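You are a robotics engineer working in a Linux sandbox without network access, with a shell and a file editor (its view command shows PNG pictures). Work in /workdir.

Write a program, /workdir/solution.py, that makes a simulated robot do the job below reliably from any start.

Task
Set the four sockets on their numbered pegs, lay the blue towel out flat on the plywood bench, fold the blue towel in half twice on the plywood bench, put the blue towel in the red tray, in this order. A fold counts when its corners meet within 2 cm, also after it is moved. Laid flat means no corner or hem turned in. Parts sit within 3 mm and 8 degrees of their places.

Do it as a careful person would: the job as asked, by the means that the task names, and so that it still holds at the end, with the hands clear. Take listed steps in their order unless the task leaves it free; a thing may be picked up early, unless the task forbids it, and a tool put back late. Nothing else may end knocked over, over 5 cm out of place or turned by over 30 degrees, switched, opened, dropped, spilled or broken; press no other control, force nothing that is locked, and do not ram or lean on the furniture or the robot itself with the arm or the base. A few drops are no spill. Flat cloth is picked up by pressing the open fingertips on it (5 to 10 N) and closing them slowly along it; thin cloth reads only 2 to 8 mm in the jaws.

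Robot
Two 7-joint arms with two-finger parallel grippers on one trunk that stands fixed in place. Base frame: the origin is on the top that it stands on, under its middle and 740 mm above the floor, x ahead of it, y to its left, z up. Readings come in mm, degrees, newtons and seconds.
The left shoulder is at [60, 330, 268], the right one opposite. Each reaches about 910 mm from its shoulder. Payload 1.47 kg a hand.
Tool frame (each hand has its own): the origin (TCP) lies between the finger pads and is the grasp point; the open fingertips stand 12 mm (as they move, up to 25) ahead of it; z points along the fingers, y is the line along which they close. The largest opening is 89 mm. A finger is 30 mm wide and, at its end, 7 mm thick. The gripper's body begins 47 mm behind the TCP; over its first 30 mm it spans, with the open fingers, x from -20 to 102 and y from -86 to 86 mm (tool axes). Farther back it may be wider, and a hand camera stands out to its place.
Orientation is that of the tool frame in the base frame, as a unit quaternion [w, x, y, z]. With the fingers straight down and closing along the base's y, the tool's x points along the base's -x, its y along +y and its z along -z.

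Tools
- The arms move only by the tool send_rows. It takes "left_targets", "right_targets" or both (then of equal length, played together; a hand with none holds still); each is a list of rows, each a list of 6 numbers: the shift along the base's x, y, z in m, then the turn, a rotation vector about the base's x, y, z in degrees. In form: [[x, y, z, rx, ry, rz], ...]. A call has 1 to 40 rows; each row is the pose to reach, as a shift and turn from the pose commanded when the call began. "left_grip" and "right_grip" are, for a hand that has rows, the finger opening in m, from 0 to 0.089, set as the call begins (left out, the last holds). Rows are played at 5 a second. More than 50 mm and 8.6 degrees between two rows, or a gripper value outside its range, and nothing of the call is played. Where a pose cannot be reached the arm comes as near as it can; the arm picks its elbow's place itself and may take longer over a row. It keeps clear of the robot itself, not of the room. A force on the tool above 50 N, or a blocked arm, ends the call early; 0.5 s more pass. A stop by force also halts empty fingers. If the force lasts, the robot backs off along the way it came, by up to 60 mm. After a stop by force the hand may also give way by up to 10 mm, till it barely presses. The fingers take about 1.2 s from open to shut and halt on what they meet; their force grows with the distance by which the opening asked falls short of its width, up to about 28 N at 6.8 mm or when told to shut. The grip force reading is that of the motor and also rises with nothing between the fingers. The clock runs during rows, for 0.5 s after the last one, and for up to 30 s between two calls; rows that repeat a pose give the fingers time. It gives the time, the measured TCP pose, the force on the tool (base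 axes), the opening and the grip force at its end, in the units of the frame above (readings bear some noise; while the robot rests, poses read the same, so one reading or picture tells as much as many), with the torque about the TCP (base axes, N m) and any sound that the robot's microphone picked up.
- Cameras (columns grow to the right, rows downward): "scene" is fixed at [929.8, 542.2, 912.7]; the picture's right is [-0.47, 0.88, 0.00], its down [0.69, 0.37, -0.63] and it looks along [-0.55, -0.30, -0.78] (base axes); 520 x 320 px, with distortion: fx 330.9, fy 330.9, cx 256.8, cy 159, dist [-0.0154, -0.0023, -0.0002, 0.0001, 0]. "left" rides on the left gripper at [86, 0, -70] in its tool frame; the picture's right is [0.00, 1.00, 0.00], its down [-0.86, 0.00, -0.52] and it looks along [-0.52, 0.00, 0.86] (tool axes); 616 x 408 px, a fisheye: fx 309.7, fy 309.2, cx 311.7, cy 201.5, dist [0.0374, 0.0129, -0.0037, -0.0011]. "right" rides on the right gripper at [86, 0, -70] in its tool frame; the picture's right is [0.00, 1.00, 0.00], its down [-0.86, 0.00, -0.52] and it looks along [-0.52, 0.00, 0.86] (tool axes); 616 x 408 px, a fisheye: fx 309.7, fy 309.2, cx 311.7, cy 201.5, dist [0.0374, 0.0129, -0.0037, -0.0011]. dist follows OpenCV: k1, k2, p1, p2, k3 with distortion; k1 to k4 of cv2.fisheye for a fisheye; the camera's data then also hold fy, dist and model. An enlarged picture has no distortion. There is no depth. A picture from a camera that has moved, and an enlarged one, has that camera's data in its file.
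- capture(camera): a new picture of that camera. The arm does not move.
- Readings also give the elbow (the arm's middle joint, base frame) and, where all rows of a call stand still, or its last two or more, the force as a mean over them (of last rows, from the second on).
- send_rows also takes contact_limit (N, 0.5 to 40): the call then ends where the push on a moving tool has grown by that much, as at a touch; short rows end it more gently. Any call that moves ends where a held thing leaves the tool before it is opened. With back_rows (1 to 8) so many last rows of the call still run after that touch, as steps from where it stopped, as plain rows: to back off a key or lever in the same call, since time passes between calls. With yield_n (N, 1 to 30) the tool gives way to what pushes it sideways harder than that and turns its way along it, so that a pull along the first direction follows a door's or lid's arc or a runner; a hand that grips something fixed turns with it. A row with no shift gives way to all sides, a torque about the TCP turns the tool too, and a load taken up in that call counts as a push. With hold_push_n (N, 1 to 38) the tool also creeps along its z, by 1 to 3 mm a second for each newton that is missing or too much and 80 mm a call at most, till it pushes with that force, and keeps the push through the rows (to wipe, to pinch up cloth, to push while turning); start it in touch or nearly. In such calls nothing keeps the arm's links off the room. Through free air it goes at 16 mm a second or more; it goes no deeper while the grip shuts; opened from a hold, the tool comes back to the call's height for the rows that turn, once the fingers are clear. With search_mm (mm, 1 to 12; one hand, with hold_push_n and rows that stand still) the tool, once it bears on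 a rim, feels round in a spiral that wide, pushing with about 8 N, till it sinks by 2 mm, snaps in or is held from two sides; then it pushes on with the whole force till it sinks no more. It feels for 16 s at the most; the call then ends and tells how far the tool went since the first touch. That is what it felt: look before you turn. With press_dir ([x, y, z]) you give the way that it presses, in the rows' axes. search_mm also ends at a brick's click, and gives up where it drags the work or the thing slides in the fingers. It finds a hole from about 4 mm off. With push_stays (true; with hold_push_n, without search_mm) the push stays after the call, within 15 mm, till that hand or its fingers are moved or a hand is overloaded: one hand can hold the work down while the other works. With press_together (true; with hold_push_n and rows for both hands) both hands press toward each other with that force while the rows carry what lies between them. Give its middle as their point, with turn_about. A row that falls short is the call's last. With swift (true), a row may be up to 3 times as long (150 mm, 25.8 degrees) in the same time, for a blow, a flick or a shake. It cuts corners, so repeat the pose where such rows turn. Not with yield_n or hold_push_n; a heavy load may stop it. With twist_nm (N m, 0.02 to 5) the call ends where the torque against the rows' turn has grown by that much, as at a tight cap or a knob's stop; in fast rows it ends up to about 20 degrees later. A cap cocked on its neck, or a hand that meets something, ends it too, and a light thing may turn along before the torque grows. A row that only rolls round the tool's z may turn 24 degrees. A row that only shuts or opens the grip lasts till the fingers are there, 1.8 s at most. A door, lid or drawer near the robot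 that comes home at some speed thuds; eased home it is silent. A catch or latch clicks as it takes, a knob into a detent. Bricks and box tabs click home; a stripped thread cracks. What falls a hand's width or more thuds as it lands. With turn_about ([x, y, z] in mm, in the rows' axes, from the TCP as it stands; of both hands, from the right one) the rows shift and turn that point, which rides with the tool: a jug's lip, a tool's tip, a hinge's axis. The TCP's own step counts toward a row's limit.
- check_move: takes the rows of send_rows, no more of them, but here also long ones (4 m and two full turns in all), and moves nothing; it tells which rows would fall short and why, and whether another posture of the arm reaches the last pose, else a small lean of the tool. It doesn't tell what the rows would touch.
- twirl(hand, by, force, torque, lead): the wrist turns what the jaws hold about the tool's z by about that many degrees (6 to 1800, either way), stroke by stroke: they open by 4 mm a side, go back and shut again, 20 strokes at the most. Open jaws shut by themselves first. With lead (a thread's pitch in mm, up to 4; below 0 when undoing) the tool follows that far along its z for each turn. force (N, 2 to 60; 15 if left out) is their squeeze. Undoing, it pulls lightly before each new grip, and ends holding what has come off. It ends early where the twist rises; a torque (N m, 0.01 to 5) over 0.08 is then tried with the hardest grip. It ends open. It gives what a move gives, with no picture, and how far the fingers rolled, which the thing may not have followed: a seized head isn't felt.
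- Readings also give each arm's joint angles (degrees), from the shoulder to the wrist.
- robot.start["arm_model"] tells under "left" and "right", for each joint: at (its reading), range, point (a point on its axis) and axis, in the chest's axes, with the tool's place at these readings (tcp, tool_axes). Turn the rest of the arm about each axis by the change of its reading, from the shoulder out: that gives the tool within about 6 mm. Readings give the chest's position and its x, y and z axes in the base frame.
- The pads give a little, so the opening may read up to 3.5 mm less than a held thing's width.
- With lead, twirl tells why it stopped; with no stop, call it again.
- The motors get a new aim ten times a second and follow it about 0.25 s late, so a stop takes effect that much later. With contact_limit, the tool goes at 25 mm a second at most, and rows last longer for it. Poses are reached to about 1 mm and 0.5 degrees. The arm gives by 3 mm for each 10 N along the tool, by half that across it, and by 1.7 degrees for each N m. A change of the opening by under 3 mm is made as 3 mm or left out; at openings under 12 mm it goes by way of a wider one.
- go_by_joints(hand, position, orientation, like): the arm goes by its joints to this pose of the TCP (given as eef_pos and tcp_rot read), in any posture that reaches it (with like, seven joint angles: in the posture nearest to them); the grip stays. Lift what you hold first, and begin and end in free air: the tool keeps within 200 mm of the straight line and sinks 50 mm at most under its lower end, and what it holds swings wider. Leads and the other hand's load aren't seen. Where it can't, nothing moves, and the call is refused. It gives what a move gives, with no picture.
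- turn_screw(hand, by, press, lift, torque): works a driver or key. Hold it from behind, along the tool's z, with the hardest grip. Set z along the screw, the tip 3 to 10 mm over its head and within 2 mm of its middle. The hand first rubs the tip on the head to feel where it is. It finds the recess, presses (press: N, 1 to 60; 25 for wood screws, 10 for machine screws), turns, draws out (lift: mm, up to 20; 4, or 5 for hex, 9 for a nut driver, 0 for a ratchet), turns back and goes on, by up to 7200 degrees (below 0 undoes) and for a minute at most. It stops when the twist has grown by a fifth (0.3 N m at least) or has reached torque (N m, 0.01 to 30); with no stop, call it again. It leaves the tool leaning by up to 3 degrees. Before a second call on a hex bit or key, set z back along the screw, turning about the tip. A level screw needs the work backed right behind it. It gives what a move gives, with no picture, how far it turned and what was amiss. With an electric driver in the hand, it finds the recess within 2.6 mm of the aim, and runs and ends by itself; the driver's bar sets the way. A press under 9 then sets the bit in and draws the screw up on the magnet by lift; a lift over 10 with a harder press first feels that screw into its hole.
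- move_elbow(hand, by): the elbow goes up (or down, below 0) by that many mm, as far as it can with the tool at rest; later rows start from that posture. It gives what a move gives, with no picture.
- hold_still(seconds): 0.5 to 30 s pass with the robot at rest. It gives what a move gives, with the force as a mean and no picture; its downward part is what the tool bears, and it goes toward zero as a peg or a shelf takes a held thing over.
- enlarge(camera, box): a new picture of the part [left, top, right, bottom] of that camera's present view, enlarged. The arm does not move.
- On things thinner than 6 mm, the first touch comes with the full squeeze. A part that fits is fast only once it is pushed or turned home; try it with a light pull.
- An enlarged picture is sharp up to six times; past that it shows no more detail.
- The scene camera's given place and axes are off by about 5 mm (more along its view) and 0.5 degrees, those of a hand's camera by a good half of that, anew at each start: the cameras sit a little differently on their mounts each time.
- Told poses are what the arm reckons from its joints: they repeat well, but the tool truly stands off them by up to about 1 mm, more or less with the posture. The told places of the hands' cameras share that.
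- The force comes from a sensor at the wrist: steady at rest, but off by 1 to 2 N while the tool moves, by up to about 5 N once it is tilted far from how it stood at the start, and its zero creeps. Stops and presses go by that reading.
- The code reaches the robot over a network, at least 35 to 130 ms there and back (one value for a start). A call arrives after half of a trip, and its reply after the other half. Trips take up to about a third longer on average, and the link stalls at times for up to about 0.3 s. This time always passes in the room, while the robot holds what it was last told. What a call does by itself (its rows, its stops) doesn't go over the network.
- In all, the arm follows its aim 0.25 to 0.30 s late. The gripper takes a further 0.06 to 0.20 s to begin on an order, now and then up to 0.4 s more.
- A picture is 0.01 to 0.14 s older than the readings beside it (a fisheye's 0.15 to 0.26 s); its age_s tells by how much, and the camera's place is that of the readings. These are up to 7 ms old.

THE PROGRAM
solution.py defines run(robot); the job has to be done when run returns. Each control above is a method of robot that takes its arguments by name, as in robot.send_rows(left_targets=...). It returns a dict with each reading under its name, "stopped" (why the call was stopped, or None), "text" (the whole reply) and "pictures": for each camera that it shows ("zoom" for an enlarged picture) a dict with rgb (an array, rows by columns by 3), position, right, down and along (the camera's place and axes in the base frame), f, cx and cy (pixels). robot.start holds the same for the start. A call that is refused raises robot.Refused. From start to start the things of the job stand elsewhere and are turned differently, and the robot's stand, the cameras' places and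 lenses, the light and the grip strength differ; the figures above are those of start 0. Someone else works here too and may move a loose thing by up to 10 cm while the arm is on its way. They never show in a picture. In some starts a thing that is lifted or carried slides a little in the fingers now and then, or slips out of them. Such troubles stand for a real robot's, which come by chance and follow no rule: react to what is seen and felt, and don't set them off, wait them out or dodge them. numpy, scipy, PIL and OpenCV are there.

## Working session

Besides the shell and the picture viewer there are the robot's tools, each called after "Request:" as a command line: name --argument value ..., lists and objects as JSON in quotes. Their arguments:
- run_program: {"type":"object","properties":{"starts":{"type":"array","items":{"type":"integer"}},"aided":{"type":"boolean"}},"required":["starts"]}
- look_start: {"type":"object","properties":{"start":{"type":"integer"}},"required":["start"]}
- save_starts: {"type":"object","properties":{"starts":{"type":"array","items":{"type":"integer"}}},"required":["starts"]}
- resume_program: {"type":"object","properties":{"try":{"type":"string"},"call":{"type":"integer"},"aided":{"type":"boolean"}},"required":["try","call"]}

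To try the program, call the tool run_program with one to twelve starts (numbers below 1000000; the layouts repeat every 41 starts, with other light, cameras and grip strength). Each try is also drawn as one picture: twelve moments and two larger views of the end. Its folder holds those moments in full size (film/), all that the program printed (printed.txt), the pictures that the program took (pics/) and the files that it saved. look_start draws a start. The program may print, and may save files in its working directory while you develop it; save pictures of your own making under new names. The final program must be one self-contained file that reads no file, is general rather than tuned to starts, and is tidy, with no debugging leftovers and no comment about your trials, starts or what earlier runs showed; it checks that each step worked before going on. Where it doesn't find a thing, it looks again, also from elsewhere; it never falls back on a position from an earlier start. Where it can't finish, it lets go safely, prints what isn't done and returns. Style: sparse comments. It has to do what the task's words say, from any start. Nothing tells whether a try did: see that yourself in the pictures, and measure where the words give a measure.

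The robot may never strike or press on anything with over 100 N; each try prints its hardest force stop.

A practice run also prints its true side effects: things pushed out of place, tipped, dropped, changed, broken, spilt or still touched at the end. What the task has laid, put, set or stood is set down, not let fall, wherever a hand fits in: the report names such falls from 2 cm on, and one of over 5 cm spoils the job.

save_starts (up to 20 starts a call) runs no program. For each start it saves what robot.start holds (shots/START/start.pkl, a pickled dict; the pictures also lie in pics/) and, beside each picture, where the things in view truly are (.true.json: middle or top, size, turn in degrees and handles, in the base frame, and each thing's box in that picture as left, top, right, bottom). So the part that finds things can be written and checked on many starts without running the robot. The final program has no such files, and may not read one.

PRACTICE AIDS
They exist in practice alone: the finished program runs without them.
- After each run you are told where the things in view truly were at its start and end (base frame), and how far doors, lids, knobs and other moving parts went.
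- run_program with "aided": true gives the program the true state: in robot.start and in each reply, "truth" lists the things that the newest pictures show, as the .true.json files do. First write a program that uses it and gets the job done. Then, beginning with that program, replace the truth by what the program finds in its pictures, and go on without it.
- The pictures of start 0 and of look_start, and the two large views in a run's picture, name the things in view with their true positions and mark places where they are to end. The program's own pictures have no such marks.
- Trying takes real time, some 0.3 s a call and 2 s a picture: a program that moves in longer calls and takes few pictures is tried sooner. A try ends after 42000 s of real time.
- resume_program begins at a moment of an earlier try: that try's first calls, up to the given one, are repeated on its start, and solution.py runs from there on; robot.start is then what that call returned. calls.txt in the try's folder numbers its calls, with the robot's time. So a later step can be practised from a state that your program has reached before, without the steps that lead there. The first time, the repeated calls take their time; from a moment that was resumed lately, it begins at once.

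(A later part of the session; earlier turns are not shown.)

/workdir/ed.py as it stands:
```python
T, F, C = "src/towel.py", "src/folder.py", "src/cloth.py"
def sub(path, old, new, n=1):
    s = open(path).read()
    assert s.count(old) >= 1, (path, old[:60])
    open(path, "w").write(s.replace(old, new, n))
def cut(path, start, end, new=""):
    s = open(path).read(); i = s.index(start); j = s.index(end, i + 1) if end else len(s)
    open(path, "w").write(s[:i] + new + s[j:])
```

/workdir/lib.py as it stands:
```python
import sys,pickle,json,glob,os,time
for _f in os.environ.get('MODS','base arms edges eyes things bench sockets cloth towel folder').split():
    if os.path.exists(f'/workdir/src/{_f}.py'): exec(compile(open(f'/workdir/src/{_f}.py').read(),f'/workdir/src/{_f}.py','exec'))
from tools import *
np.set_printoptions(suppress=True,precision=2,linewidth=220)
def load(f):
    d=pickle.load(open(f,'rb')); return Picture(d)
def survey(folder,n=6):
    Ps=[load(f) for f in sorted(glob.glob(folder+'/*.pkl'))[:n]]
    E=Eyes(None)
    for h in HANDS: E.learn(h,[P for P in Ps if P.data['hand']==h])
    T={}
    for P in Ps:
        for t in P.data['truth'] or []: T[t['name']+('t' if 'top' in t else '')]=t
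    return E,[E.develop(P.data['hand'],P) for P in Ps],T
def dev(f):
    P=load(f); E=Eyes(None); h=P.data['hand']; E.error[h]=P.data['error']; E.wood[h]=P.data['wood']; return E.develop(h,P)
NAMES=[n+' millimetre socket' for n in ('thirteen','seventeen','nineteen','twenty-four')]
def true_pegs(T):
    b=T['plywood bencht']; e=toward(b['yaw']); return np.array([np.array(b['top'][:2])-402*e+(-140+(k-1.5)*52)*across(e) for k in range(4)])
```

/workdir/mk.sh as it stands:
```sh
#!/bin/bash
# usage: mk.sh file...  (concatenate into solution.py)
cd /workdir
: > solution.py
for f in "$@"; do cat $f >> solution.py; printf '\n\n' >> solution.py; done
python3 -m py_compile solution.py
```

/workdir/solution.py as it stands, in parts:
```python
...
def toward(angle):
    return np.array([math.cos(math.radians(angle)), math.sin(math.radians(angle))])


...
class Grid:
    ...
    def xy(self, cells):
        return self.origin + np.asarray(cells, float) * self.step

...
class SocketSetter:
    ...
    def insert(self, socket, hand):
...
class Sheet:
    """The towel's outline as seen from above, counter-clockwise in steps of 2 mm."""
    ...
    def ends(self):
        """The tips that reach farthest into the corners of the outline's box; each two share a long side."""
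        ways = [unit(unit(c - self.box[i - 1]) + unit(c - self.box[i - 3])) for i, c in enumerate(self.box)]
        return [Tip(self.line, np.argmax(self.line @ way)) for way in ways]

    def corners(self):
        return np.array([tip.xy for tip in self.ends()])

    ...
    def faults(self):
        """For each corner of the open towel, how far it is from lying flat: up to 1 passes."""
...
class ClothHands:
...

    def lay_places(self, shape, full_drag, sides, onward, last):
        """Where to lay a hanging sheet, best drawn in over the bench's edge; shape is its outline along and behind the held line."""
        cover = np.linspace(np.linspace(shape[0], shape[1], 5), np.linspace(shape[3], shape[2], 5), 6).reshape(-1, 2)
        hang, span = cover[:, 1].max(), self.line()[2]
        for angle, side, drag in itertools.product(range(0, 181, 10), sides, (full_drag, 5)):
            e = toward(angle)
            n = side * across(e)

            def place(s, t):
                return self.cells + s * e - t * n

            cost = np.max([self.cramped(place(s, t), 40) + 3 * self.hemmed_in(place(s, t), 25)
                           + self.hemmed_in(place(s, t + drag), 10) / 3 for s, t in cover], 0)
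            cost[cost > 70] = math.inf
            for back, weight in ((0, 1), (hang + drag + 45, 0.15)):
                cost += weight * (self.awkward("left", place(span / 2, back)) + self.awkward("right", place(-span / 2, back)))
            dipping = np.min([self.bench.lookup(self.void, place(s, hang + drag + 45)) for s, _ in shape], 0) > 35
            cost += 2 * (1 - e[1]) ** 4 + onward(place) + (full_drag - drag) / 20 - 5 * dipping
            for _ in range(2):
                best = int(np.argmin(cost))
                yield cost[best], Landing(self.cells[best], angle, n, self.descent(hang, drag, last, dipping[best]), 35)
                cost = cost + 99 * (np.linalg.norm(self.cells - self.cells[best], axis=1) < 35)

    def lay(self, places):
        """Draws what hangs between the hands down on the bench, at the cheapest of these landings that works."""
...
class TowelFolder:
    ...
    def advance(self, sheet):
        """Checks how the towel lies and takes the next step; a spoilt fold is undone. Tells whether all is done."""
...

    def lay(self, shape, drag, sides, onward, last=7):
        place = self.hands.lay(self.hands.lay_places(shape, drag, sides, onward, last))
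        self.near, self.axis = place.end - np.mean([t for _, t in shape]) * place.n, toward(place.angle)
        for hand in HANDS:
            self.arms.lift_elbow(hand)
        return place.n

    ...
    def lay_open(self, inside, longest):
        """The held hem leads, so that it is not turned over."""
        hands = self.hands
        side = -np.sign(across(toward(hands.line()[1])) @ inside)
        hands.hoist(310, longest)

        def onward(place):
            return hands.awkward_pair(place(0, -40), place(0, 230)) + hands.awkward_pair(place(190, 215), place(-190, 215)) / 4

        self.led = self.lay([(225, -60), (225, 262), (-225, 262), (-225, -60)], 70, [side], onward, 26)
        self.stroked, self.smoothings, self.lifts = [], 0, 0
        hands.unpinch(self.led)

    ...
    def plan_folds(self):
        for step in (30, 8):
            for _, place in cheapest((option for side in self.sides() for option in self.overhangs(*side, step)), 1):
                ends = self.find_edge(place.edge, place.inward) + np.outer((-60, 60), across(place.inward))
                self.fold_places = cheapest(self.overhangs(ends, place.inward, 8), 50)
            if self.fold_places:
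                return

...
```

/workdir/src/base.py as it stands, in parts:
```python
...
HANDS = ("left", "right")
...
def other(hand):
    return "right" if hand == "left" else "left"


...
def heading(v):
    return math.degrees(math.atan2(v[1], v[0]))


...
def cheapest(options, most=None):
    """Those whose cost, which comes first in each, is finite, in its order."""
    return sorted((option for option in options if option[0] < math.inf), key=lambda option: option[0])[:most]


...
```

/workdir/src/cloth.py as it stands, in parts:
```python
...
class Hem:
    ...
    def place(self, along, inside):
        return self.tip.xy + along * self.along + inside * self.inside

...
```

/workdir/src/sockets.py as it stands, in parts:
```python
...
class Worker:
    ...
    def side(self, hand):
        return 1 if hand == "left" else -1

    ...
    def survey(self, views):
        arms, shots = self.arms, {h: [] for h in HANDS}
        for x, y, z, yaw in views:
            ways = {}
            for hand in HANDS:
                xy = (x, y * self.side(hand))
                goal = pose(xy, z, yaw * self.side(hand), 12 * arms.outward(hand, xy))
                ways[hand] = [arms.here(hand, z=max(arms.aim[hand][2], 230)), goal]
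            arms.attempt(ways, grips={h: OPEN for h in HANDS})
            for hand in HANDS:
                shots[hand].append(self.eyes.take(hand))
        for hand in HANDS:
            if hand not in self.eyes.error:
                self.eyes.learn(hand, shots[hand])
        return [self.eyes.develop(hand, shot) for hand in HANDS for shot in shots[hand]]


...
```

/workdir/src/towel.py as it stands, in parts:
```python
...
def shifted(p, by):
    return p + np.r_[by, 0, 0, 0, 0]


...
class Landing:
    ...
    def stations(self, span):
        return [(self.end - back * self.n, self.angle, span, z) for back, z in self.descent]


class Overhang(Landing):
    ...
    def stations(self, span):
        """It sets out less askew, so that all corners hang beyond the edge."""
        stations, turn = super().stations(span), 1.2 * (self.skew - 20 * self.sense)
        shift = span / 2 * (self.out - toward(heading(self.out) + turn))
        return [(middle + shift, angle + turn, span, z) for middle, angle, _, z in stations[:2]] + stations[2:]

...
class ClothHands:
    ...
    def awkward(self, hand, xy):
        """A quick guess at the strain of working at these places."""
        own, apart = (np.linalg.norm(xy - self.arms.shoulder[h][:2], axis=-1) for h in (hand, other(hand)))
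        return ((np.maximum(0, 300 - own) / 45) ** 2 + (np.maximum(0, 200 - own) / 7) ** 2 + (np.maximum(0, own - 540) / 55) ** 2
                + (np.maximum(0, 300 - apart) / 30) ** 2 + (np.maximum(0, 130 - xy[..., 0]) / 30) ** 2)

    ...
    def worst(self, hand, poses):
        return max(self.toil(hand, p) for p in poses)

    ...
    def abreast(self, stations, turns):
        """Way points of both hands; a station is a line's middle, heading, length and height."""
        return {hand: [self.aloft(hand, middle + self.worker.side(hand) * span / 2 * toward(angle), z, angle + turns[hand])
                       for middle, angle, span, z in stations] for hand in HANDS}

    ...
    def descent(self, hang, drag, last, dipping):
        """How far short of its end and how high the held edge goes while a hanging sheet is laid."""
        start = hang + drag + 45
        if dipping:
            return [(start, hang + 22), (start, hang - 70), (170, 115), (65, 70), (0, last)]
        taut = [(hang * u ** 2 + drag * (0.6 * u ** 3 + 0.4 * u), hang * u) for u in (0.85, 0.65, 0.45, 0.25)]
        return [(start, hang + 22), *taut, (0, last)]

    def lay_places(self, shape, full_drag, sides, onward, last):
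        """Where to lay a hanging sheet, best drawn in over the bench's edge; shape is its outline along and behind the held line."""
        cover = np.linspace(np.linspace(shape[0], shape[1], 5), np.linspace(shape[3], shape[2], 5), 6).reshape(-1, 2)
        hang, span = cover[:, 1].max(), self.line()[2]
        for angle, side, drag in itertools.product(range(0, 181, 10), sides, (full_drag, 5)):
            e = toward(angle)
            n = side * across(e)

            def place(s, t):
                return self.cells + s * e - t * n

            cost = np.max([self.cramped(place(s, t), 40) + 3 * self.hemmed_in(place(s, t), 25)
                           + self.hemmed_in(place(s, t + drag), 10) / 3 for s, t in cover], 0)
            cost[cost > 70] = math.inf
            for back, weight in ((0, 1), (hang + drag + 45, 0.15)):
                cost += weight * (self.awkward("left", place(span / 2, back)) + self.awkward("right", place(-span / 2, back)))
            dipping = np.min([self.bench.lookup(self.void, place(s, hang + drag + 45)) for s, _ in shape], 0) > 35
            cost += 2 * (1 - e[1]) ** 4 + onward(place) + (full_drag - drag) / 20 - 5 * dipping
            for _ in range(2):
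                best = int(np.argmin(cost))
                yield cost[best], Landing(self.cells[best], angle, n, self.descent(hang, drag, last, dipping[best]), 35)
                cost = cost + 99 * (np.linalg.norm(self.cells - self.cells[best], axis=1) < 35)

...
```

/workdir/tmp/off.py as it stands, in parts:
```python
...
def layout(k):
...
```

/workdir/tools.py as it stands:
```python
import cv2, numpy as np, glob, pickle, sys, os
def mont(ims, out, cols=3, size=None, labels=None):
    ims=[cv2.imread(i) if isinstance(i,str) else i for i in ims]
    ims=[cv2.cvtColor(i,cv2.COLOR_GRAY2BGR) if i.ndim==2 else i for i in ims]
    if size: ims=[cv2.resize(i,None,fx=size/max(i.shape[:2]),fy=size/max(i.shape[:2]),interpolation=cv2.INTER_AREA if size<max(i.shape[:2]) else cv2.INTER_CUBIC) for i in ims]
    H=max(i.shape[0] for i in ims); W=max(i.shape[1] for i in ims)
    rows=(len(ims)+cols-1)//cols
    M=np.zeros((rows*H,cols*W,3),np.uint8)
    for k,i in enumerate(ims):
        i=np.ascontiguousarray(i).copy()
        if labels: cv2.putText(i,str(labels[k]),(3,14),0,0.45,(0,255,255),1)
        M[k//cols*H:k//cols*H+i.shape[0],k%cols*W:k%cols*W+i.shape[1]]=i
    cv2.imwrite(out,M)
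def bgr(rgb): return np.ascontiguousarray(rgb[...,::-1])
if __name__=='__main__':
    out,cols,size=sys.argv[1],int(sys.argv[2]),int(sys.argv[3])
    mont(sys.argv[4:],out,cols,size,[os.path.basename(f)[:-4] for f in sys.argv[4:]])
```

```bash
cd /workdir; python3 - <<'E'
from ed import *
sub(T, " + (np.maximum(0, 200 - own) / 7) ** 2 + (np.maximum(0, own - 540) / 55) ** 2\n", " + (np.maximum(0, own - 540) / 55) ** 2\n")
sub(T, '''            for back, weight in ((0, 1), (hang + drag + 45, 0.15)):
                cost += weight * (self.awkward("left", place(span / 2, back)) + self.awkward("right", place(-span / 2, back)))
''', '''            for hand in HANDS:
                end, start = (place(self.worker.side(hand) * span / 2, back) for back in (0, hang + drag + 45))
                close = np.maximum(0, 200 - np.linalg.norm(end - self.arms.shoulder[hand][:2], axis=1))
                cost += self.awkward(hand, end) + (close / 7) ** 2 + 0.15 * self.awkward(hand, start)
''')
E
./mk.sh src/{base,arms,edges,eyes,things,bench,sockets,cloth,towel,folder,main}.py; cd tmp; cat > land3.py <<'E'
from off import *
for k in (0,10,6,13,17,21,30):
    F=layout(k); H=F.hands; H.line=lambda:(None,90,508); half=279; turns={'left':0,'right':-180}
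    for hand in HANDS[:1]:
      def onward(place): return H.awkward(other(hand), place(-110 * F.worker.side(hand), 110))
      P=cheapest(H.lay_places([(half, -15), (120, 220), (-120, 220), (-half, -15)], 50,(1,-1),onward,7),50)
      for beyond in (35,0):
        o=[]
        for c,p in P:
            down=H.abreast(p.stations(505),turns)
            o.append((c+sum(H.worst(h,w+[shifted(w[-1],beyond*p.n)]) for h,w in down.items())+abs(p.angle-90)/60,c,p))
        print(k,F.stand,beyond,' | '.join('%.1f/%.1f %s n%.0f dr%d dip%d'%(t,c,p.end.round().astype(int).tolist(),heading(p.n),p.descent[0][0]-265,len(p.descent)==5) for t,c,p in cheapest(o,4)))
E
python3 land3.py
```

```text
0 A 35 5.1/1.1 [320, 140] n180 dr50 dip0 | 5.9/0.6 [280, 140] n170 dr50 dip0 | 7.0/3.0 [320, 140] n180 dr5 dip0 | 8.1/2.8 [280, 140] n170 dr5 dip0
0 A 0 3.5/1.1 [320, 140] n180 dr50 dip0 | 3.8/0.6 [280, 140] n170 dr50 dip0 | 5.4/3.0 [320, 140] n180 dr5 dip0 | 6.0/2.8 [280, 140] n170 dr5 dip0
10 A 35 8.1/2.5 [280, 120] n170 dr50 dip0 | 9.4/1.9 [300, 120] n180 dr50 dip0 | 10.3/4.7 [280, 120] n170 dr5 dip0 | 11.5/4.0 [300, 120] n180 dr5 dip0
10 A 0 5.0/1.9 [300, 120] n180 dr50 dip0 | 5.6/2.5 [280, 120] n170 dr50 dip0 | 7.1/4.0 [300, 120] n180 dr5 dip0 | 7.8/4.7 [280, 120] n170 dr5 dip0
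6 B 35 8.4/5.5 [440, -100] n-0 dr5 dip0 | 9.0/6.1 [440, -60] n-0 dr5 dip0 | 21.2/7.6 [400, -20] n-10 dr5 dip0 | 23.7/6.9 [400, 20] n-10 dr5 dip0
6 B 0 8.4/5.5 [440, -100] n-0 dr5 dip0 | 9.0/6.1 [440, -60] n-0 dr5 dip0 | 13.0/5.5 [260, -60] n180 dr50 dip1 | 17.0/6.2 [260, -20] n180 dr50 dip1
13 B 35 8.4/5.5 [440, 100] n-0 dr5 dip0 | 9.0/6.1 [440, 60] n-0 dr5 dip0 | 9.7/4.8 [460, 160] n-0 dr50 dip0 | 10.2/4.7 [440, 120] n-0 dr50 dip0
13 B 0 8.4/5.5 [440, 100] n-0 dr5 dip0 | 9.0/6.1 [440, 60] n-0 dr5 dip0 | 9.7/4.8 [460, 160] n-0 dr50 dip0 | 10.2/4.7 [440, 120] n-0 dr50 dip0
17 B 35 9.0/6.1 [440, 60] n-0 dr5 dip0 | 9.4/6.3 [440, 20] n-0 dr5 dip0 | 19.2/7.9 [400, 40] n10 dr5 dip0 | 22.6/7.2 [400, 0] n10 dr5 dip0
17 B 0 9.0/6.1 [440, 60] n-0 dr5 dip0 | 9.4/6.3 [440, 20] n-0 dr5 dip0 | 14.0/6.0 [260, 40] n180 dr50 dip1 | 19.2/7.9 [400, 40] n10 dr5 dip0
21 B 35 7.7/4.3 [440, 160] n-0 dr5 dip0 | 8.1/5.1 [440, 120] n-0 dr5 dip0 | 9.7/3.0 [440, 160] n-0 dr50 dip0 | 9.8/3.9 [460, 200] n-0 dr50 dip0
21 B 0 7.7/4.3 [440, 160] n-0 dr5 dip0 | 8.1/5.1 [440, 120] n-0 dr5 dip0 | 9.7/3.0 [440, 160] n-0 dr50 dip0 | 9.7/3.9 [460, 200] n-0 dr50 dip0
30 B 35 10.7/7.8 [460, -20] n-0 dr5 dip0 | 10.8/7.3 [460, -20] n-0 dr50 dip0 | 28.2/11.4 [400, -20] n10 dr5 dip0 | 48.0/23.8 [380, 0] n-10 dr5 dip0
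30 B 0 10.7/7.8 [460, -20] n-0 dr5 dip0 | 10.8/7.3 [460, -20] n-0 dr50 dip0 | 28.2/11.4 [400, -20] n10 dr5 dip0 | 48.0/23.8 [380, 0] n-10 dr5 dip0
```

```bash
cd /workdir; python3 - <<'E'
from ed import *
sub(T, "def lay_places(self, shape, full_drag, sides, onward, last):", "def lay_places(self, shape, full_drag, sides, onward, last=7, beyond=0):")
sub(T, "dipping[best]), 35)", "dipping[best]), beyond)")
sub(F, '''    def lay(self, shape, drag, sides, onward, last=7):
        place = self.hands.lay(self.hands.lay_places(shape, drag, sides, onward, last))''', '''    def lay(self, shape, drag, sides, onward, **ending):
        place = self.hands.lay(self.hands.lay_places(shape, drag, sides, onward, **ending))''')
sub(F, "70, [side], onward, 26)", "70, [side], onward, last=26, beyond=35)")
E
./mk.sh src/{base,arms,edges,eyes,things,bench,sockets,cloth,towel,folder,main}.py
sed -i -e :a -e '/^\n*$/{$d;N;ba' -e '}' solution.py
python3 -m pyflakes solution.py 2>&1 | head; grep -n -E "open\(|pickle|truth|log\(|print\(" solution.py | grep -v "np.log\|lay_open" 
cd tmp; cat > smoke.py <<'E'
from off import *
import types
sys.path.insert(0,'/workdir'); os.chdir('/workdir')
from lib import dev
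for run,k,ns,led in (('135_start301',14,(57,60,92),(37,-37,-37)),('135_start302',15,(47,50),(-37,-37)),('135_start309',22,(44,47,94),(-37,143,-37)),('135_start310',23,(43,46),(37,37)),('135_start305',18,(54,57),(-37,143))):
    F=layout(k); F.plan_folds()
    for n,a in zip(ns,led):
        P=dev(glob.glob(f'runs/{run}/{n:03d}_*.pkl')[0]); s=Sheet(F.bench,[P],np.array([380,100.])); F.led=toward(a); F.tries=0; F.stretched=1; F.smoothings=0; F.stroked=[]
        F.spread=lambda sheet,h: print('   spread',[sp.xy.round() for _,sp in cheapest(h)[0][1].values()])
        F.hands.stroke=lambda o,p: print('   stroke',round(p,1),[(round(c),list(g)) for c,g in cheapest(o,12)][::4])
        F.hands.take=lambda o: print('   take',len(list(o))) or ['left']; F.gather=lambda h: print('   gather')
        print(run,n,s.faults().round(1),[round(t.flaw) for t in s.ends()],s.corners().round().tolist()); F.advance(s)
E
python3 smoke.py
```

```text
python3.13: No module named pyflakes
2269:                print(f"Setback at {self.arms.now['t']:.0f} s: {trouble}.")
2641:        print(f"Not done: {'; '.join(name for name, _ in steps)} ({trouble}).")
135_start301 57 [2.7 2.9 1.4 0.8] [4, 14, 10, 4] [[110.0, 260.0], [368.0, -56.0], [611.0, 82.0], [344.0, 429.0]]
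   spread [array([335., 392.]), array([574.,  90.])]
135_start301 60 [1.7 2.2 1.3 0.5] [3, 14, 11, 3] [[408.0, 325.0], [140.0, 1.0], [330.0, -204.0], [622.0, 131.0]]
   spread [array([411., 287.]), array([177.,  -7.])]
135_start301 92 [3.4 1.4 0.7 3.3] [14, 8, 5, 6] [[449.0, 320.0], [135.0, 8.0], [352.0, -169.0], [638.0, 164.0]]
   spread [array([444., 282.]), array([173.,  10.])]
135_start302 47 [4.2 3.9 0.9 2.6] [22, 4, 4, 13] [[410.0, 288.0], [137.0, 7.0], [364.0, -170.0], [638.0, 171.0]]
   spread [array([601., 163.]), array([ 356., -133.])]
135_start302 50 [2.6 0.4 0.6 2.8] [3, 3, 3, 7] [[435.0, 312.0], [125.0, -15.0], [343.0, -205.0], [625.0, 145.0]]
   stroke 8 [(0, ['left']), (4, ['right']), (6, ['right'])]
135_start309 44 [3.4 1.2 0.7 3.4] [12, 5, 2, 6] [[433.0, 324.0], [136.0, -2.0], [364.0, -172.0], [633.0, 183.0]]
   spread [array([428., 286.]), array([174.,   2.])]
135_start309 47 [1.8 1.  0.4 1.7] [13, 5, 2, 3] [[432.0, 385.0], [146.0, 42.0], [381.0, -125.0], [647.0, 230.0]]
   stroke 8 [(0, ['left']), (20, ['left']), (25, ['left'])]
135_start309 94 [1.5 1.9 2.1 1.5] [13, 6, 6, 6] [[414.0, 326.0], [136.0, -23.0], [354.0, -169.0], [633.0, 171.0]]
   stroke 8 [(0, ['right']), (4, ['left']), (5, ['right'])]
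135_start310 43 [0.6 0.5 0.6 1. ] [4, 3, 6, 8] [[103.0, 265.0], [386.0, -82.0], [608.0, 90.0], [330.0, 428.0]]
   stroke 8 [(0, ['left']), (10, ['left']), (38, ['left'])]
135_start310 46 [0.5 0.6 0.7 0.7] [4, 6, 3, 3] [[121.0, 260.0], [384.0, -96.0], [599.0, 92.0], [337.0, 441.0]]
   stroke 2.9 [(100, ['left']), (102, ['left']), (103, ['left'])]
135_start305 54 [5.  0.8 0.7 5.4] [3, 3, 2, 24] [[419.0, 276.0], [107.0, -43.0], [336.0, -219.0], [593.0, 139.0]]
   spread [array([419., 238.]), array([145., -40.])]
135_start305 57 [1.2 2.8 2.7 0.8] [5, 5, 3, 8] [[384.0, 338.0], [119.0, -14.0], [310.0, -178.0], [602.0, 157.0]]
   stroke 8 [(0, ['left']), (4, ['right']), (12, ['left'])]
```

Request:
run_program --starts '[311,312,313,314,315,316,317,318,319,320,321,334]'

```text
start 311: the program ran to its end; ended at 570 s after 340 calls; force stops 0; side effects: none; picture: runs/136_start311/film.png
truly, at the start (base frame, mm): thirteen millimetre socket middle [297.0, -137.0, 19.0], turned -47.0 degrees; seventeen millimetre socket middle [376.0, -22.0, 19.0], turned -170.0 degrees; nineteen millimetre socket middle [148.0, 90.0, 19.0], turned 101.0 degrees; twenty-four millimetre socket middle [-2.0, 142.0, 19.0], turned 36.0 degrees; blue towel middle [427.0, 216.0, 15.0], its own corners [[381.0, 172.0, 1.0], [530.0, 221.0, 1.0], [495.0, 273.0, 14.0], [272.0, 167.0, 1.0]], 25% lying open; plywood bench top [318.0, 247.0, 0.0], turned 45.0 degrees; red tray top [599.0, 411.0, 4.0], turned 33.0 degrees; red tray middle [599.0, 411.0, 15.0], turned 33.0 degrees
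truly, at the end (base frame, mm): thirteen millimetre socket middle [189.0, -191.0, 31.0], turned -45.0 degrees; seventeen millimetre socket middle [152.0, -154.0, 31.0], turned -135.0 degrees; nineteen millimetre socket middle [115.0, -117.0, 31.0], turned 135.0 degrees; twenty-four millimetre socket middle [78.0, -81.0, 31.0], turned 44.0 degrees; blue towel middle [612.0, 421.0, 8.0], its own corners [[490.0, 452.0, 5.0], [487.0, 457.0, 5.0], [484.0, 464.0, 8.0], [492.0, 470.0, 10.0]], 26% lying open; plywood bench top [318.0, 247.0, 0.0], turned 45.0 degrees; red tray top [599.0, 411.0, 4.0], turned 33.0 degrees

start 312: the program ran to its end; ended at 1227 s after 789 calls; force stops 0; side effects: none; picture: runs/136_start312/film.png
truly, at the start (base frame, mm): thirteen millimetre socket middle [238.0, -156.0, 19.0], turned 14.0 degrees; seventeen millimetre socket middle [407.0, -38.0, 19.0], turned -131.0 degrees; nineteen millimetre socket middle [306.0, -6.0, 19.0], turned 33.0 degrees; twenty-four millimetre socket middle [144.0, 3.0, 19.0], turned -52.0 degrees; blue towel middle [381.0, 222.0, 20.0], its own corners [[371.0, 205.0, 1.0], [499.0, 224.0, 1.0], [457.0, 282.0, 15.0], [244.0, 250.0, 1.0]], 26% lying open; plywood bench top [318.0, 247.0, 0.0], turned 45.0 degrees; red tray top [618.0, 472.0, 4.0], turned 63.0 degrees; red tray middle [618.0, 472.0, 15.0], turned 63.0 degrees
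truly, at the end (base frame, mm): thirteen millimetre socket middle [188.0, -191.0, 31.0], turned 46.0 degrees; seventeen millimetre socket middle [152.0, -154.0, 31.0], turned -135.0 degrees; nineteen millimetre socket middle [115.0, -117.0, 31.0], turned 45.0 degrees; twenty-four millimetre socket middle [78.0, -80.0, 31.0], turned -43.0 degrees; blue towel middle [629.0, 484.0, 8.0], its own corners [[497.0, 466.0, 10.0], [503.0, 479.0, 11.0], [499.0, 464.0, 5.0], [499.0, 474.0, 5.0]], 26% lying open; plywood bench top [318.0, 247.0, 0.0], turned 45.0 degrees; red tray top [618.0, 472.0, 4.0], turned 63.0 degrees
Setback at 789 s: the towel slipped.

start 313: the program ran to its end; ended at 676 s after 423 calls; force stops 0; side effects: none; picture: runs/136_start313/film.png
truly, at the start (base frame, mm): thirteen millimetre socket middle [246.0, -100.0, 19.0], turned -169.0 degrees; seventeen millimetre socket middle [337.0, -109.0, 19.0], turned 137.0 degrees; nineteen millimetre socket middle [386.0, -59.0, 19.0], turned -32.0 degrees; twenty-four millimetre socket middle [237.0, -263.0, 19.0], turned -83.0 degrees; blue towel middle [383.0, 191.0, 23.0], its own corners [[370.0, 143.0, 1.0], [486.0, 238.0, 1.0], [435.0, 260.0, 23.0], [237.0, 141.0, 1.0]], 25% lying open; plywood bench top [318.0, 247.0, 0.0], turned 45.0 degrees; red tray top [639.0, 459.0, 4.0], turned 40.0 degrees; red tray middle [639.0, 459.0, 15.0], turned 40.0 degrees
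truly, at the end (base frame, mm): thirteen millimetre socket middle [188.0, -191.0, 31.0], turned -134.0 degrees; seventeen millimetre socket middle [152.0, -154.0, 31.0], turned 135.0 degrees; nineteen millimetre socket middle [115.0, -117.0, 31.0], turned -45.0 degrees; twenty-four millimetre socket middle [78.0, -81.0, 31.0], turned -134.0 degrees; blue towel middle [643.0, 462.0, 8.0], its own corners [[520.0, 496.0, 11.0], [516.0, 498.0, 8.0], [527.0, 511.0, 18.0], [518.0, 504.0, 6.0]], 26% lying open; plywood bench top [318.0, 247.0, 0.0], turned 45.0 degrees; red tray top [639.0, 459.0, 4.0], turned 40.0 degrees

start 314: the program ran to its end; ended at 1370 s after 858 calls; force stops 0; side effects: none; picture: runs/136_start314/film.png
truly, at the start (base frame, mm): thirteen millimetre socket middle [376.0, -128.0, 19.0], turned 61.0 degrees; seventeen millimetre socket middle [212.0, 25.0, 19.0], turned -142.0 degrees; nineteen millimetre socket middle [281.0, -6.0, 19.0], turned -118.0 degrees; twenty-four millimetre socket middle [139.0, 168.0, 19.0], turned 98.0 degrees; blue towel middle [375.0, 229.0, 21.0], its own corners [[327.0, 192.0, 1.0], [485.0, 187.0, 1.0], [464.0, 232.0, 17.0], [237.0, 268.0, 1.0]], 25% lying open; plywood bench top [318.0, 247.0, 0.0], turned 45.0 degrees; red tray top [662.0, 421.0, 4.0], turned 33.0 degrees; red tray middle [662.0, 421.0, 15.0], turned 33.0 degrees
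truly, at the end (base frame, mm): thirteen millimetre socket middle [188.0, -190.0, 31.0], turned 45.0 degrees; seventeen millimetre socket middle [151.0, -154.0, 31.0], turned -135.0 degrees; nineteen millimetre socket middle [115.0, -117.0, 31.0], turned -45.0 degrees; twenty-four millimetre socket middle [78.0, -81.0, 31.0], turned 136.0 degrees; blue towel middle [305.0, -72.0, 4.0], its own corners [[293.0, -200.0, 1.0], [293.0, -202.0, 2.0], [294.0, -204.0, 5.0], [295.0, -171.0, 16.0]], 26% lying open; plywood bench top [318.0, 247.0, 0.0], turned 45.0 degrees; red tray top [662.0, 421.0, 4.0], turned 33.0 degrees
Setback at 783 s: a move was cut short: stopped in row 4 (right hand): the held thing left the tool; the commanded pose is now the measured one.
Setback at 950 s: the towel slipped.
Setback at 1362 s: no corner lies open.
Not done: laying out, folding and stowing the towel (the towel is not folded).

start 315: the program ran to its end; ended at 1568 s after 921 calls; force stops 0; side effects: none; picture: runs/136_start315/film.png
truly, at the start (base frame, mm): thirteen millimetre socket middle [419.0, -2.0, 19.0], turned 17.0 degrees; seventeen millimetre socket middle [155.0, 5.0, 19.0], turned -113.0 degrees; nineteen millimetre socket middle [113.0, 204.0, 19.0], turned -88.0 degrees; twenty-four millimetre socket middle [266.0, 57.0, 19.0], turned -168.0 degrees; blue towel middle [428.0, 131.0, 17.0], its own corners [[385.0, 89.0, 1.0], [537.0, 144.0, 1.0], [504.0, 186.0, 19.0], [282.0, 102.0, 1.0]], 25% lying open; plywood bench top [318.0, 247.0, 0.0], turned 45.0 degrees; red tray top [634.0, 516.0, 4.0], turned 24.0 degrees; red tray middle [634.0, 516.0, 15.0], turned 24.0 degrees
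truly, at the end (base frame, mm): thirteen millimetre socket middle [188.0, -190.0, 31.0], turned 46.0 degrees; seventeen millimetre socket middle [152.0, -154.0, 31.0], turned -135.0 degrees; nineteen millimetre socket middle [115.0, -117.0, 31.0], turned 45.0 degrees; twenty-four millimetre socket middle [78.0, -80.0, 31.0], turned -132.0 degrees; blue towel middle [344.0, -32.0, 4.0], its own corners [[327.0, -160.0, 1.0], [335.0, -160.0, 2.0], [338.0, -163.0, 7.0], [344.0, -131.0, 17.0]], 26% lying open; plywood bench top [318.0, 247.0, 0.0], turned 45.0 degrees; red tray top [634.0, 516.0, 4.0], turned 24.0 degrees
Setback at 891 s: the towel slipped.
Setback at 1108 s: a move was cut short: stopped in row 3 (right hand): the held thing left the tool; the commanded pose is now the measured one.
Setback at 1560 s: no corner lies open.
Not done: laying out, folding and stowing the towel (the towel is not folded).

start 316: the program ran to its end; ended at 1324 s after 863 calls; force stops 0; side effects: none; picture: runs/136_start316/film.png
truly, at the start (base frame, mm): thirteen millimetre socket middle [234.0, -141.0, 19.0], turned 15.0 degrees; seventeen millimetre socket middle [313.0, -140.0, 19.0], turned 87.0 degrees; nineteen millimetre socket middle [246.0, 29.0, 19.0], turned 100.0 degrees; twenty-four millimetre socket middle [148.0, 95.0, 19.0], turned -99.0 degrees; blue towel middle [420.0, 159.0, 15.0], its own corners [[389.0, 111.0, 2.0], [514.0, 191.0, 1.0], [470.0, 232.0, 20.0], [305.0, 77.0, 1.0]], 27% lying open; plywood bench top [318.0, 247.0, 0.0], turned 45.0 degrees; red tray top [705.0, 463.0, 4.0], turned 49.0 degrees
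truly, at the end (base frame, mm): thirteen millimetre socket middle [188.0, -191.0, 31.0], turned 45.0 degrees; seventeen millimetre socket middle [152.0, -154.0, 31.0], turned 134.0 degrees; nineteen millimetre socket middle [114.0, -117.0, 31.0], turned 46.0 degrees; twenty-four millimetre socket middle [78.0, -80.0, 31.0], turned -136.0 degrees; blue towel middle [719.0, 478.0, 10.0], its own corners [[587.0, 482.0, 11.0], [593.0, 490.0, 13.0], [587.0, 479.0, 5.0], [590.0, 490.0, 11.0]], 25% lying open; plywood bench top [318.0, 247.0, 0.0], turned 45.0 degrees; red tray top [705.0, 463.0, 4.0], turned 49.0 degrees
Setback at 523 s: the towel slipped.
Setback at 638 s: a move was cut short: stopped in row 20 (left hand): the held thing left the tool; the commanded pose is now the measured one.
Setback at 833 s: the towel slipped.

start 317: the program ran to its end; ended at 607 s after 386 calls; force stops 0; side effects: none; picture: runs/136_start317/film.png
truly, at the start (base frame, mm): thirteen millimetre socket middle [77.0, -64.0, 19.0], turned 177.0 degrees; seventeen millimetre socket middle [326.0, -19.0, 19.0], turned 172.0 degrees; nineteen millimetre socket middle [406.0, -64.0, 19.0], turned -34.0 degrees; twenty-four millimetre socket middle [449.0, -269.0, 19.0], turned 143.0 degrees; blue towel middle [256.0, 136.0, 17.0], its own corners [[257.0, 70.0, 1.0], [326.0, 220.0, 1.0], [263.0, 226.0, 28.0], [223.0, -33.0, 1.0]], 26% lying open; plywood bench top [150.0, 100.0, 0.0], turned 90.0 degrees; red tray top [312.0, 412.0, 4.0], turned 91.0 degrees; red tray middle [312.0, 412.0, 15.0], turned 91.0 degrees
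truly, at the end (base frame, mm): thirteen millimetre socket middle [369.0, -301.0, 31.0], turned -180.0 degrees; seventeen millimetre socket middle [316.0, -302.0, 31.0], turned 179.0 degrees; nineteen millimetre socket middle [264.0, -302.0, 31.0], turned -91.0 degrees; twenty-four millimetre socket middle [212.0, -302.0, 31.0], turned 177.0 degrees; blue towel middle [309.0, 424.0, 8.0], its own corners [[416.0, 349.0, 5.0], [419.0, 345.0, 10.0], [412.0, 347.0, 10.0], [411.0, 348.0, 12.0]], 26% lying open; plywood bench top [150.0, 100.0, 0.0], turned 90.0 degrees; red tray top [312.0, 412.0, 4.0], turned 91.0 degrees; red tray middle [312.0, 412.0, 15.0], turned 91.0 degrees

start 318: the program ran to its end; ended at 540 s after 347 calls; force stops 0; side effects: none; picture: runs/136_start318/film.png
truly, at the start (base frame, mm): thirteen millimetre socket middle [290.0, -232.0, 19.0], turned -16.0 degrees; seventeen millimetre socket middle [292.0, -94.0, 19.0], turned 121.0 degrees; nineteen millimetre socket middle [276.0, 48.0, 19.0], turned -73.0 degrees; twenty-four millimetre socket middle [236.0, -29.0, 19.0], turned -130.0 degrees; blue towel middle [421.0, 244.0, 17.0], its own corners [[368.0, 205.0, 1.0], [526.0, 227.0, 1.0], [499.0, 292.0, 29.0], [267.0, 230.0, 1.0]], 26% lying open; plywood bench top [318.0, 247.0, 0.0], turned 45.0 degrees; red tray top [617.0, 461.0, 4.0], turned 21.0 degrees; red tray middle [617.0, 461.0, 15.0], turned 21.0 degrees
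truly, at the end (base frame, mm): thirteen millimetre socket middle [188.0, -190.0, 31.0], turned -45.0 degrees; seventeen millimetre socket middle [151.0, -154.0, 31.0], turned 136.0 degrees; nineteen millimetre socket middle [115.0, -117.0, 31.0], turned -46.0 degrees; twenty-four millimetre socket middle [78.0, -80.0, 31.0], turned -135.0 degrees; blue towel middle [630.0, 467.0, 8.0], its own corners [[532.0, 542.0, 12.0], [523.0, 543.0, 9.0], [521.0, 541.0, 7.0], [519.0, 538.0, 5.0]], 26% lying open; plywood bench top [318.0, 247.0, 0.0], turned 45.0 degrees; red tray top [617.0, 461.0, 4.0], turned 21.0 degrees

start 319: the program ran to its end; ended at 1035 s after 625 calls; force stops 0; side effects: none; picture: runs/136_start319/film.png
truly, at the start (base frame, mm): thirteen millimetre socket middle [152.0, 28.0, 19.0], turned 179.0 degrees; seventeen millimetre socket middle [267.0, -112.0, 19.0], turned 60.0 degrees; nineteen millimetre socket middle [235.0, -4.0, 19.0], turned 148.0 degrees; twenty-four millimetre socket middle [281.0, 35.0, 19.0], turned -29.0 degrees; blue towel middle [432.0, 125.0, 16.0], its own corners [[371.0, 103.0, 1.0], [522.0, 82.0, 1.0], [519.0, 142.0, 31.0], [264.0, 120.0, 1.0]], 26% lying open; plywood bench top [318.0, 247.0, 0.0], turned 45.0 degrees; red tray top [598.0, 499.0, 4.0], turned 54.0 degrees; red tray middle [598.0, 499.0, 15.0], turned 54.0 degrees
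truly, at the end (base frame, mm): thirteen millimetre socket middle [188.0, -191.0, 31.0], turned 134.0 degrees; seventeen millimetre socket middle [151.0, -155.0, 31.0], turned 45.0 degrees; nineteen millimetre socket middle [114.0, -117.0, 31.0], turned 135.0 degrees; twenty-four millimetre socket middle [78.0, -81.0, 31.0], turned 49.0 degrees; blue towel middle [602.0, 519.0, 8.0], its own corners [[470.0, 518.0, 6.0], [471.0, 515.0, 5.0], [476.0, 531.0, 10.0], [475.0, 531.0, 8.0]], 26% lying open; plywood bench top [318.0, 247.0, 0.0], turned 45.0 degrees; red tray top [598.0, 499.0, 4.0], turned 54.0 degrees
Setback at 394 s: the towel slipped.
Setback at 568 s: the towel slipped.
Setback at 834 s: a move was cut short: left hand out of reach, approached as far as the arm can.

start 320: the program ran to its end; ended at 566 s after 331 calls; force stops 0; side effects: none; picture: runs/136_start320/film.png
truly, at the start (base frame, mm): thirteen millimetre socket middle [273.0, -16.0, 19.0], turned -54.0 degrees; seventeen millimetre socket middle [231.0, -56.0, 19.0], turned 126.0 degrees; nineteen millimetre socket middle [366.0, -28.0, 19.0], turned -49.0 degrees; twenty-four millimetre socket middle [164.0, 155.0, 19.0], turned -74.0 degrees; blue towel middle [433.0, 189.0, 20.0], its own corners [[417.0, 127.0, 12.0], [537.0, 215.0, 1.0], [483.0, 254.0, 21.0], [273.0, 142.0, 1.0]], 28% lying open; plywood bench top [318.0, 247.0, 0.0], turned 45.0 degrees; red tray top [639.0, 465.0, 4.0], turned 20.0 degrees; red tray middle [639.0, 465.0, 15.0], turned 20.0 degrees
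truly, at the end (base frame, mm): thirteen millimetre socket middle [188.0, -190.0, 31.0], turned -44.0 degrees; seventeen millimetre socket middle [151.0, -154.0, 31.0], turned 135.0 degrees; nineteen millimetre socket middle [115.0, -117.0, 31.0], turned -45.0 degrees; twenty-four millimetre socket middle [78.0, -81.0, 31.0], turned -43.0 degrees; blue towel middle [655.0, 472.0, 7.0], its own corners [[559.0, 549.0, 13.0], [547.0, 544.0, 8.0], [547.0, 547.0, 7.0], [545.0, 547.0, 5.0]], 26% lying open; plywood bench top [318.0, 247.0, 0.0], turned 45.0 degrees; red tray top [639.0, 465.0, 4.0], turned 20.0 degrees

start 321: the program ran to its end; ended at 543 s after 325 calls; force stops 0; side effects: none; picture: runs/136_start321/film.png
truly, at the start (base frame, mm): thirteen millimetre socket middle [147.0, 16.0, 19.0], turned 58.0 degrees; seventeen millimetre socket middle [213.0, 6.0, 19.0], turned 138.0 degrees; nineteen millimetre socket middle [334.0, 22.0, 19.0], turned 71.0 degrees; twenty-four millimetre socket middle [207.0, -113.0, 19.0], turned 33.0 degrees; blue towel middle [449.0, 151.0, 23.0], its own corners [[416.0, 100.0, 1.0], [570.0, 150.0, 1.0], [526.0, 203.0, 18.0], [300.0, 164.0, 1.0]], 25% lying open; plywood bench top [318.0, 247.0, 0.0], turned 45.0 degrees; red tray top [639.0, 483.0, 4.0], turned 28.0 degrees; red tray middle [639.0, 483.0, 15.0], turned 28.0 degrees
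truly, at the end (base frame, mm): thirteen millimetre socket middle [189.0, -191.0, 31.0], turned 45.0 degrees; seventeen millimetre socket middle [151.0, -154.0, 31.0], turned 134.0 degrees; nineteen millimetre socket middle [115.0, -117.0, 31.0], turned 45.0 degrees; twenty-four millimetre socket middle [77.0, -80.0, 31.0], turned 46.0 degrees; blue towel middle [645.0, 491.0, 7.0], its own corners [[537.0, 555.0, 13.0], [528.0, 553.0, 8.0], [531.0, 553.0, 7.0], [527.0, 551.0, 5.0]], 26% lying open; plywood bench top [318.0, 247.0, 0.0], turned 45.0 degrees; red tray top [639.0, 483.0, 4.0], turned 28.0 degrees

start 334: the program ran to its end; ended at 686 s after 422 calls; force stops 0; side effects: none; picture: runs/136_start334/film.png
truly, at the start (base frame, mm): thirteen millimetre socket middle [365.0, -336.0, 19.0], turned 96.0 degrees; seventeen millimetre socket middle [238.0, -214.0, 19.0], turned -151.0 degrees; nineteen millimetre socket middle [218.0, -300.0, 19.0], turned 18.0 degrees; twenty-four millimetre socket middle [442.0, -166.0, 19.0], turned -63.0 degrees; blue towel middle [300.0, 21.0, 16.0], its own corners [[304.0, -41.0, 1.0], [362.0, 112.0, 1.0], [295.0, 125.0, 24.0], [248.0, -133.0, 1.0]], 25% lying open; plywood bench top [150.0, 0.0, 0.0], turned 90.0 degrees; red tray top [308.0, 428.0, 4.0], turned 98.0 degrees
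truly, at the end (base frame, mm): thirteen millimetre socket middle [369.0, -402.0, 31.0], turned 89.0 degrees; seventeen millimetre socket middle [317.0, -402.0, 31.0], turned 180.0 degrees; nineteen millimetre socket middle [265.0, -402.0, 31.0], turned -1.0 degrees; twenty-four millimetre socket middle [212.0, -402.0, 31.0], turned -178.0 degrees; blue towel middle [305.0, 445.0, 8.0], its own corners [[412.0, 376.0, 13.0], [411.0, 376.0, 15.0], [419.0, 383.0, 5.0], [422.0, 379.0, 7.0]], 26% lying open; plywood bench top [150.0, 0.0, 0.0], turned 90.0 degrees; red tray top [308.0, 428.0, 4.0], turned 98.0 degrees; red tray middle [308.0, 428.0, 15.0], turned 98.0 degrees
```

```bash
cd /workdir; cp -r src src_bak136; cp solution.py sol_136.py; head -5 runs/136_start314/calls.txt | cut -c1-400; awk 'NR>=478 && NR<=500' runs/136_start314/calls.txt | cut -c1-300; cat runs/136_start314/pics/$(ls runs/136_start314/pics | grep json | tail -1)
```

```text
1 4.4 s send_rows
2 7.8 s send_rows
3 8.9 s hold_still
4 9.0 s capture
5 9.1 s capture
478 746.2 s send_rows
479 750.8 s go_by_joints
480 750.9 s check_move
481 754.6 s send_rows
482 755.7 s hold_still
483 755.8 s capture
484 758.4 s go_by_joints
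485 758.5 s check_move
486 762.6 s send_rows
487 763.7 s hold_still
488 763.8 s capture
489 765.9 s send_rows
490 766.8 s send_rows
491 768.3 s send_rows
492 769.5 s send_rows
493 771.5 s send_rows
494 772.3 s send_rows
495 772.4 s check_move
496 776.2 s send_rows
497 777.4 s move_elbow
498 779.2 s send_rows
499 780.3 s send_rows
500 781.3 s check_move
{"position": [380.5, -28.8, 216.2], "right": [0.4763, -0.8792, -0.0043], "down": [-0.7532, -0.4105, 0.5139], "along": [-0.4536, -0.2416, -0.8578], "f": 309.7, "cx": 311.7, "cy": 201.5, "fy": 309.2, "dist": [0.0374, 0.0129, -0.0037, -0.0011], "model": "fisheye", "age_s": 0.246}
```

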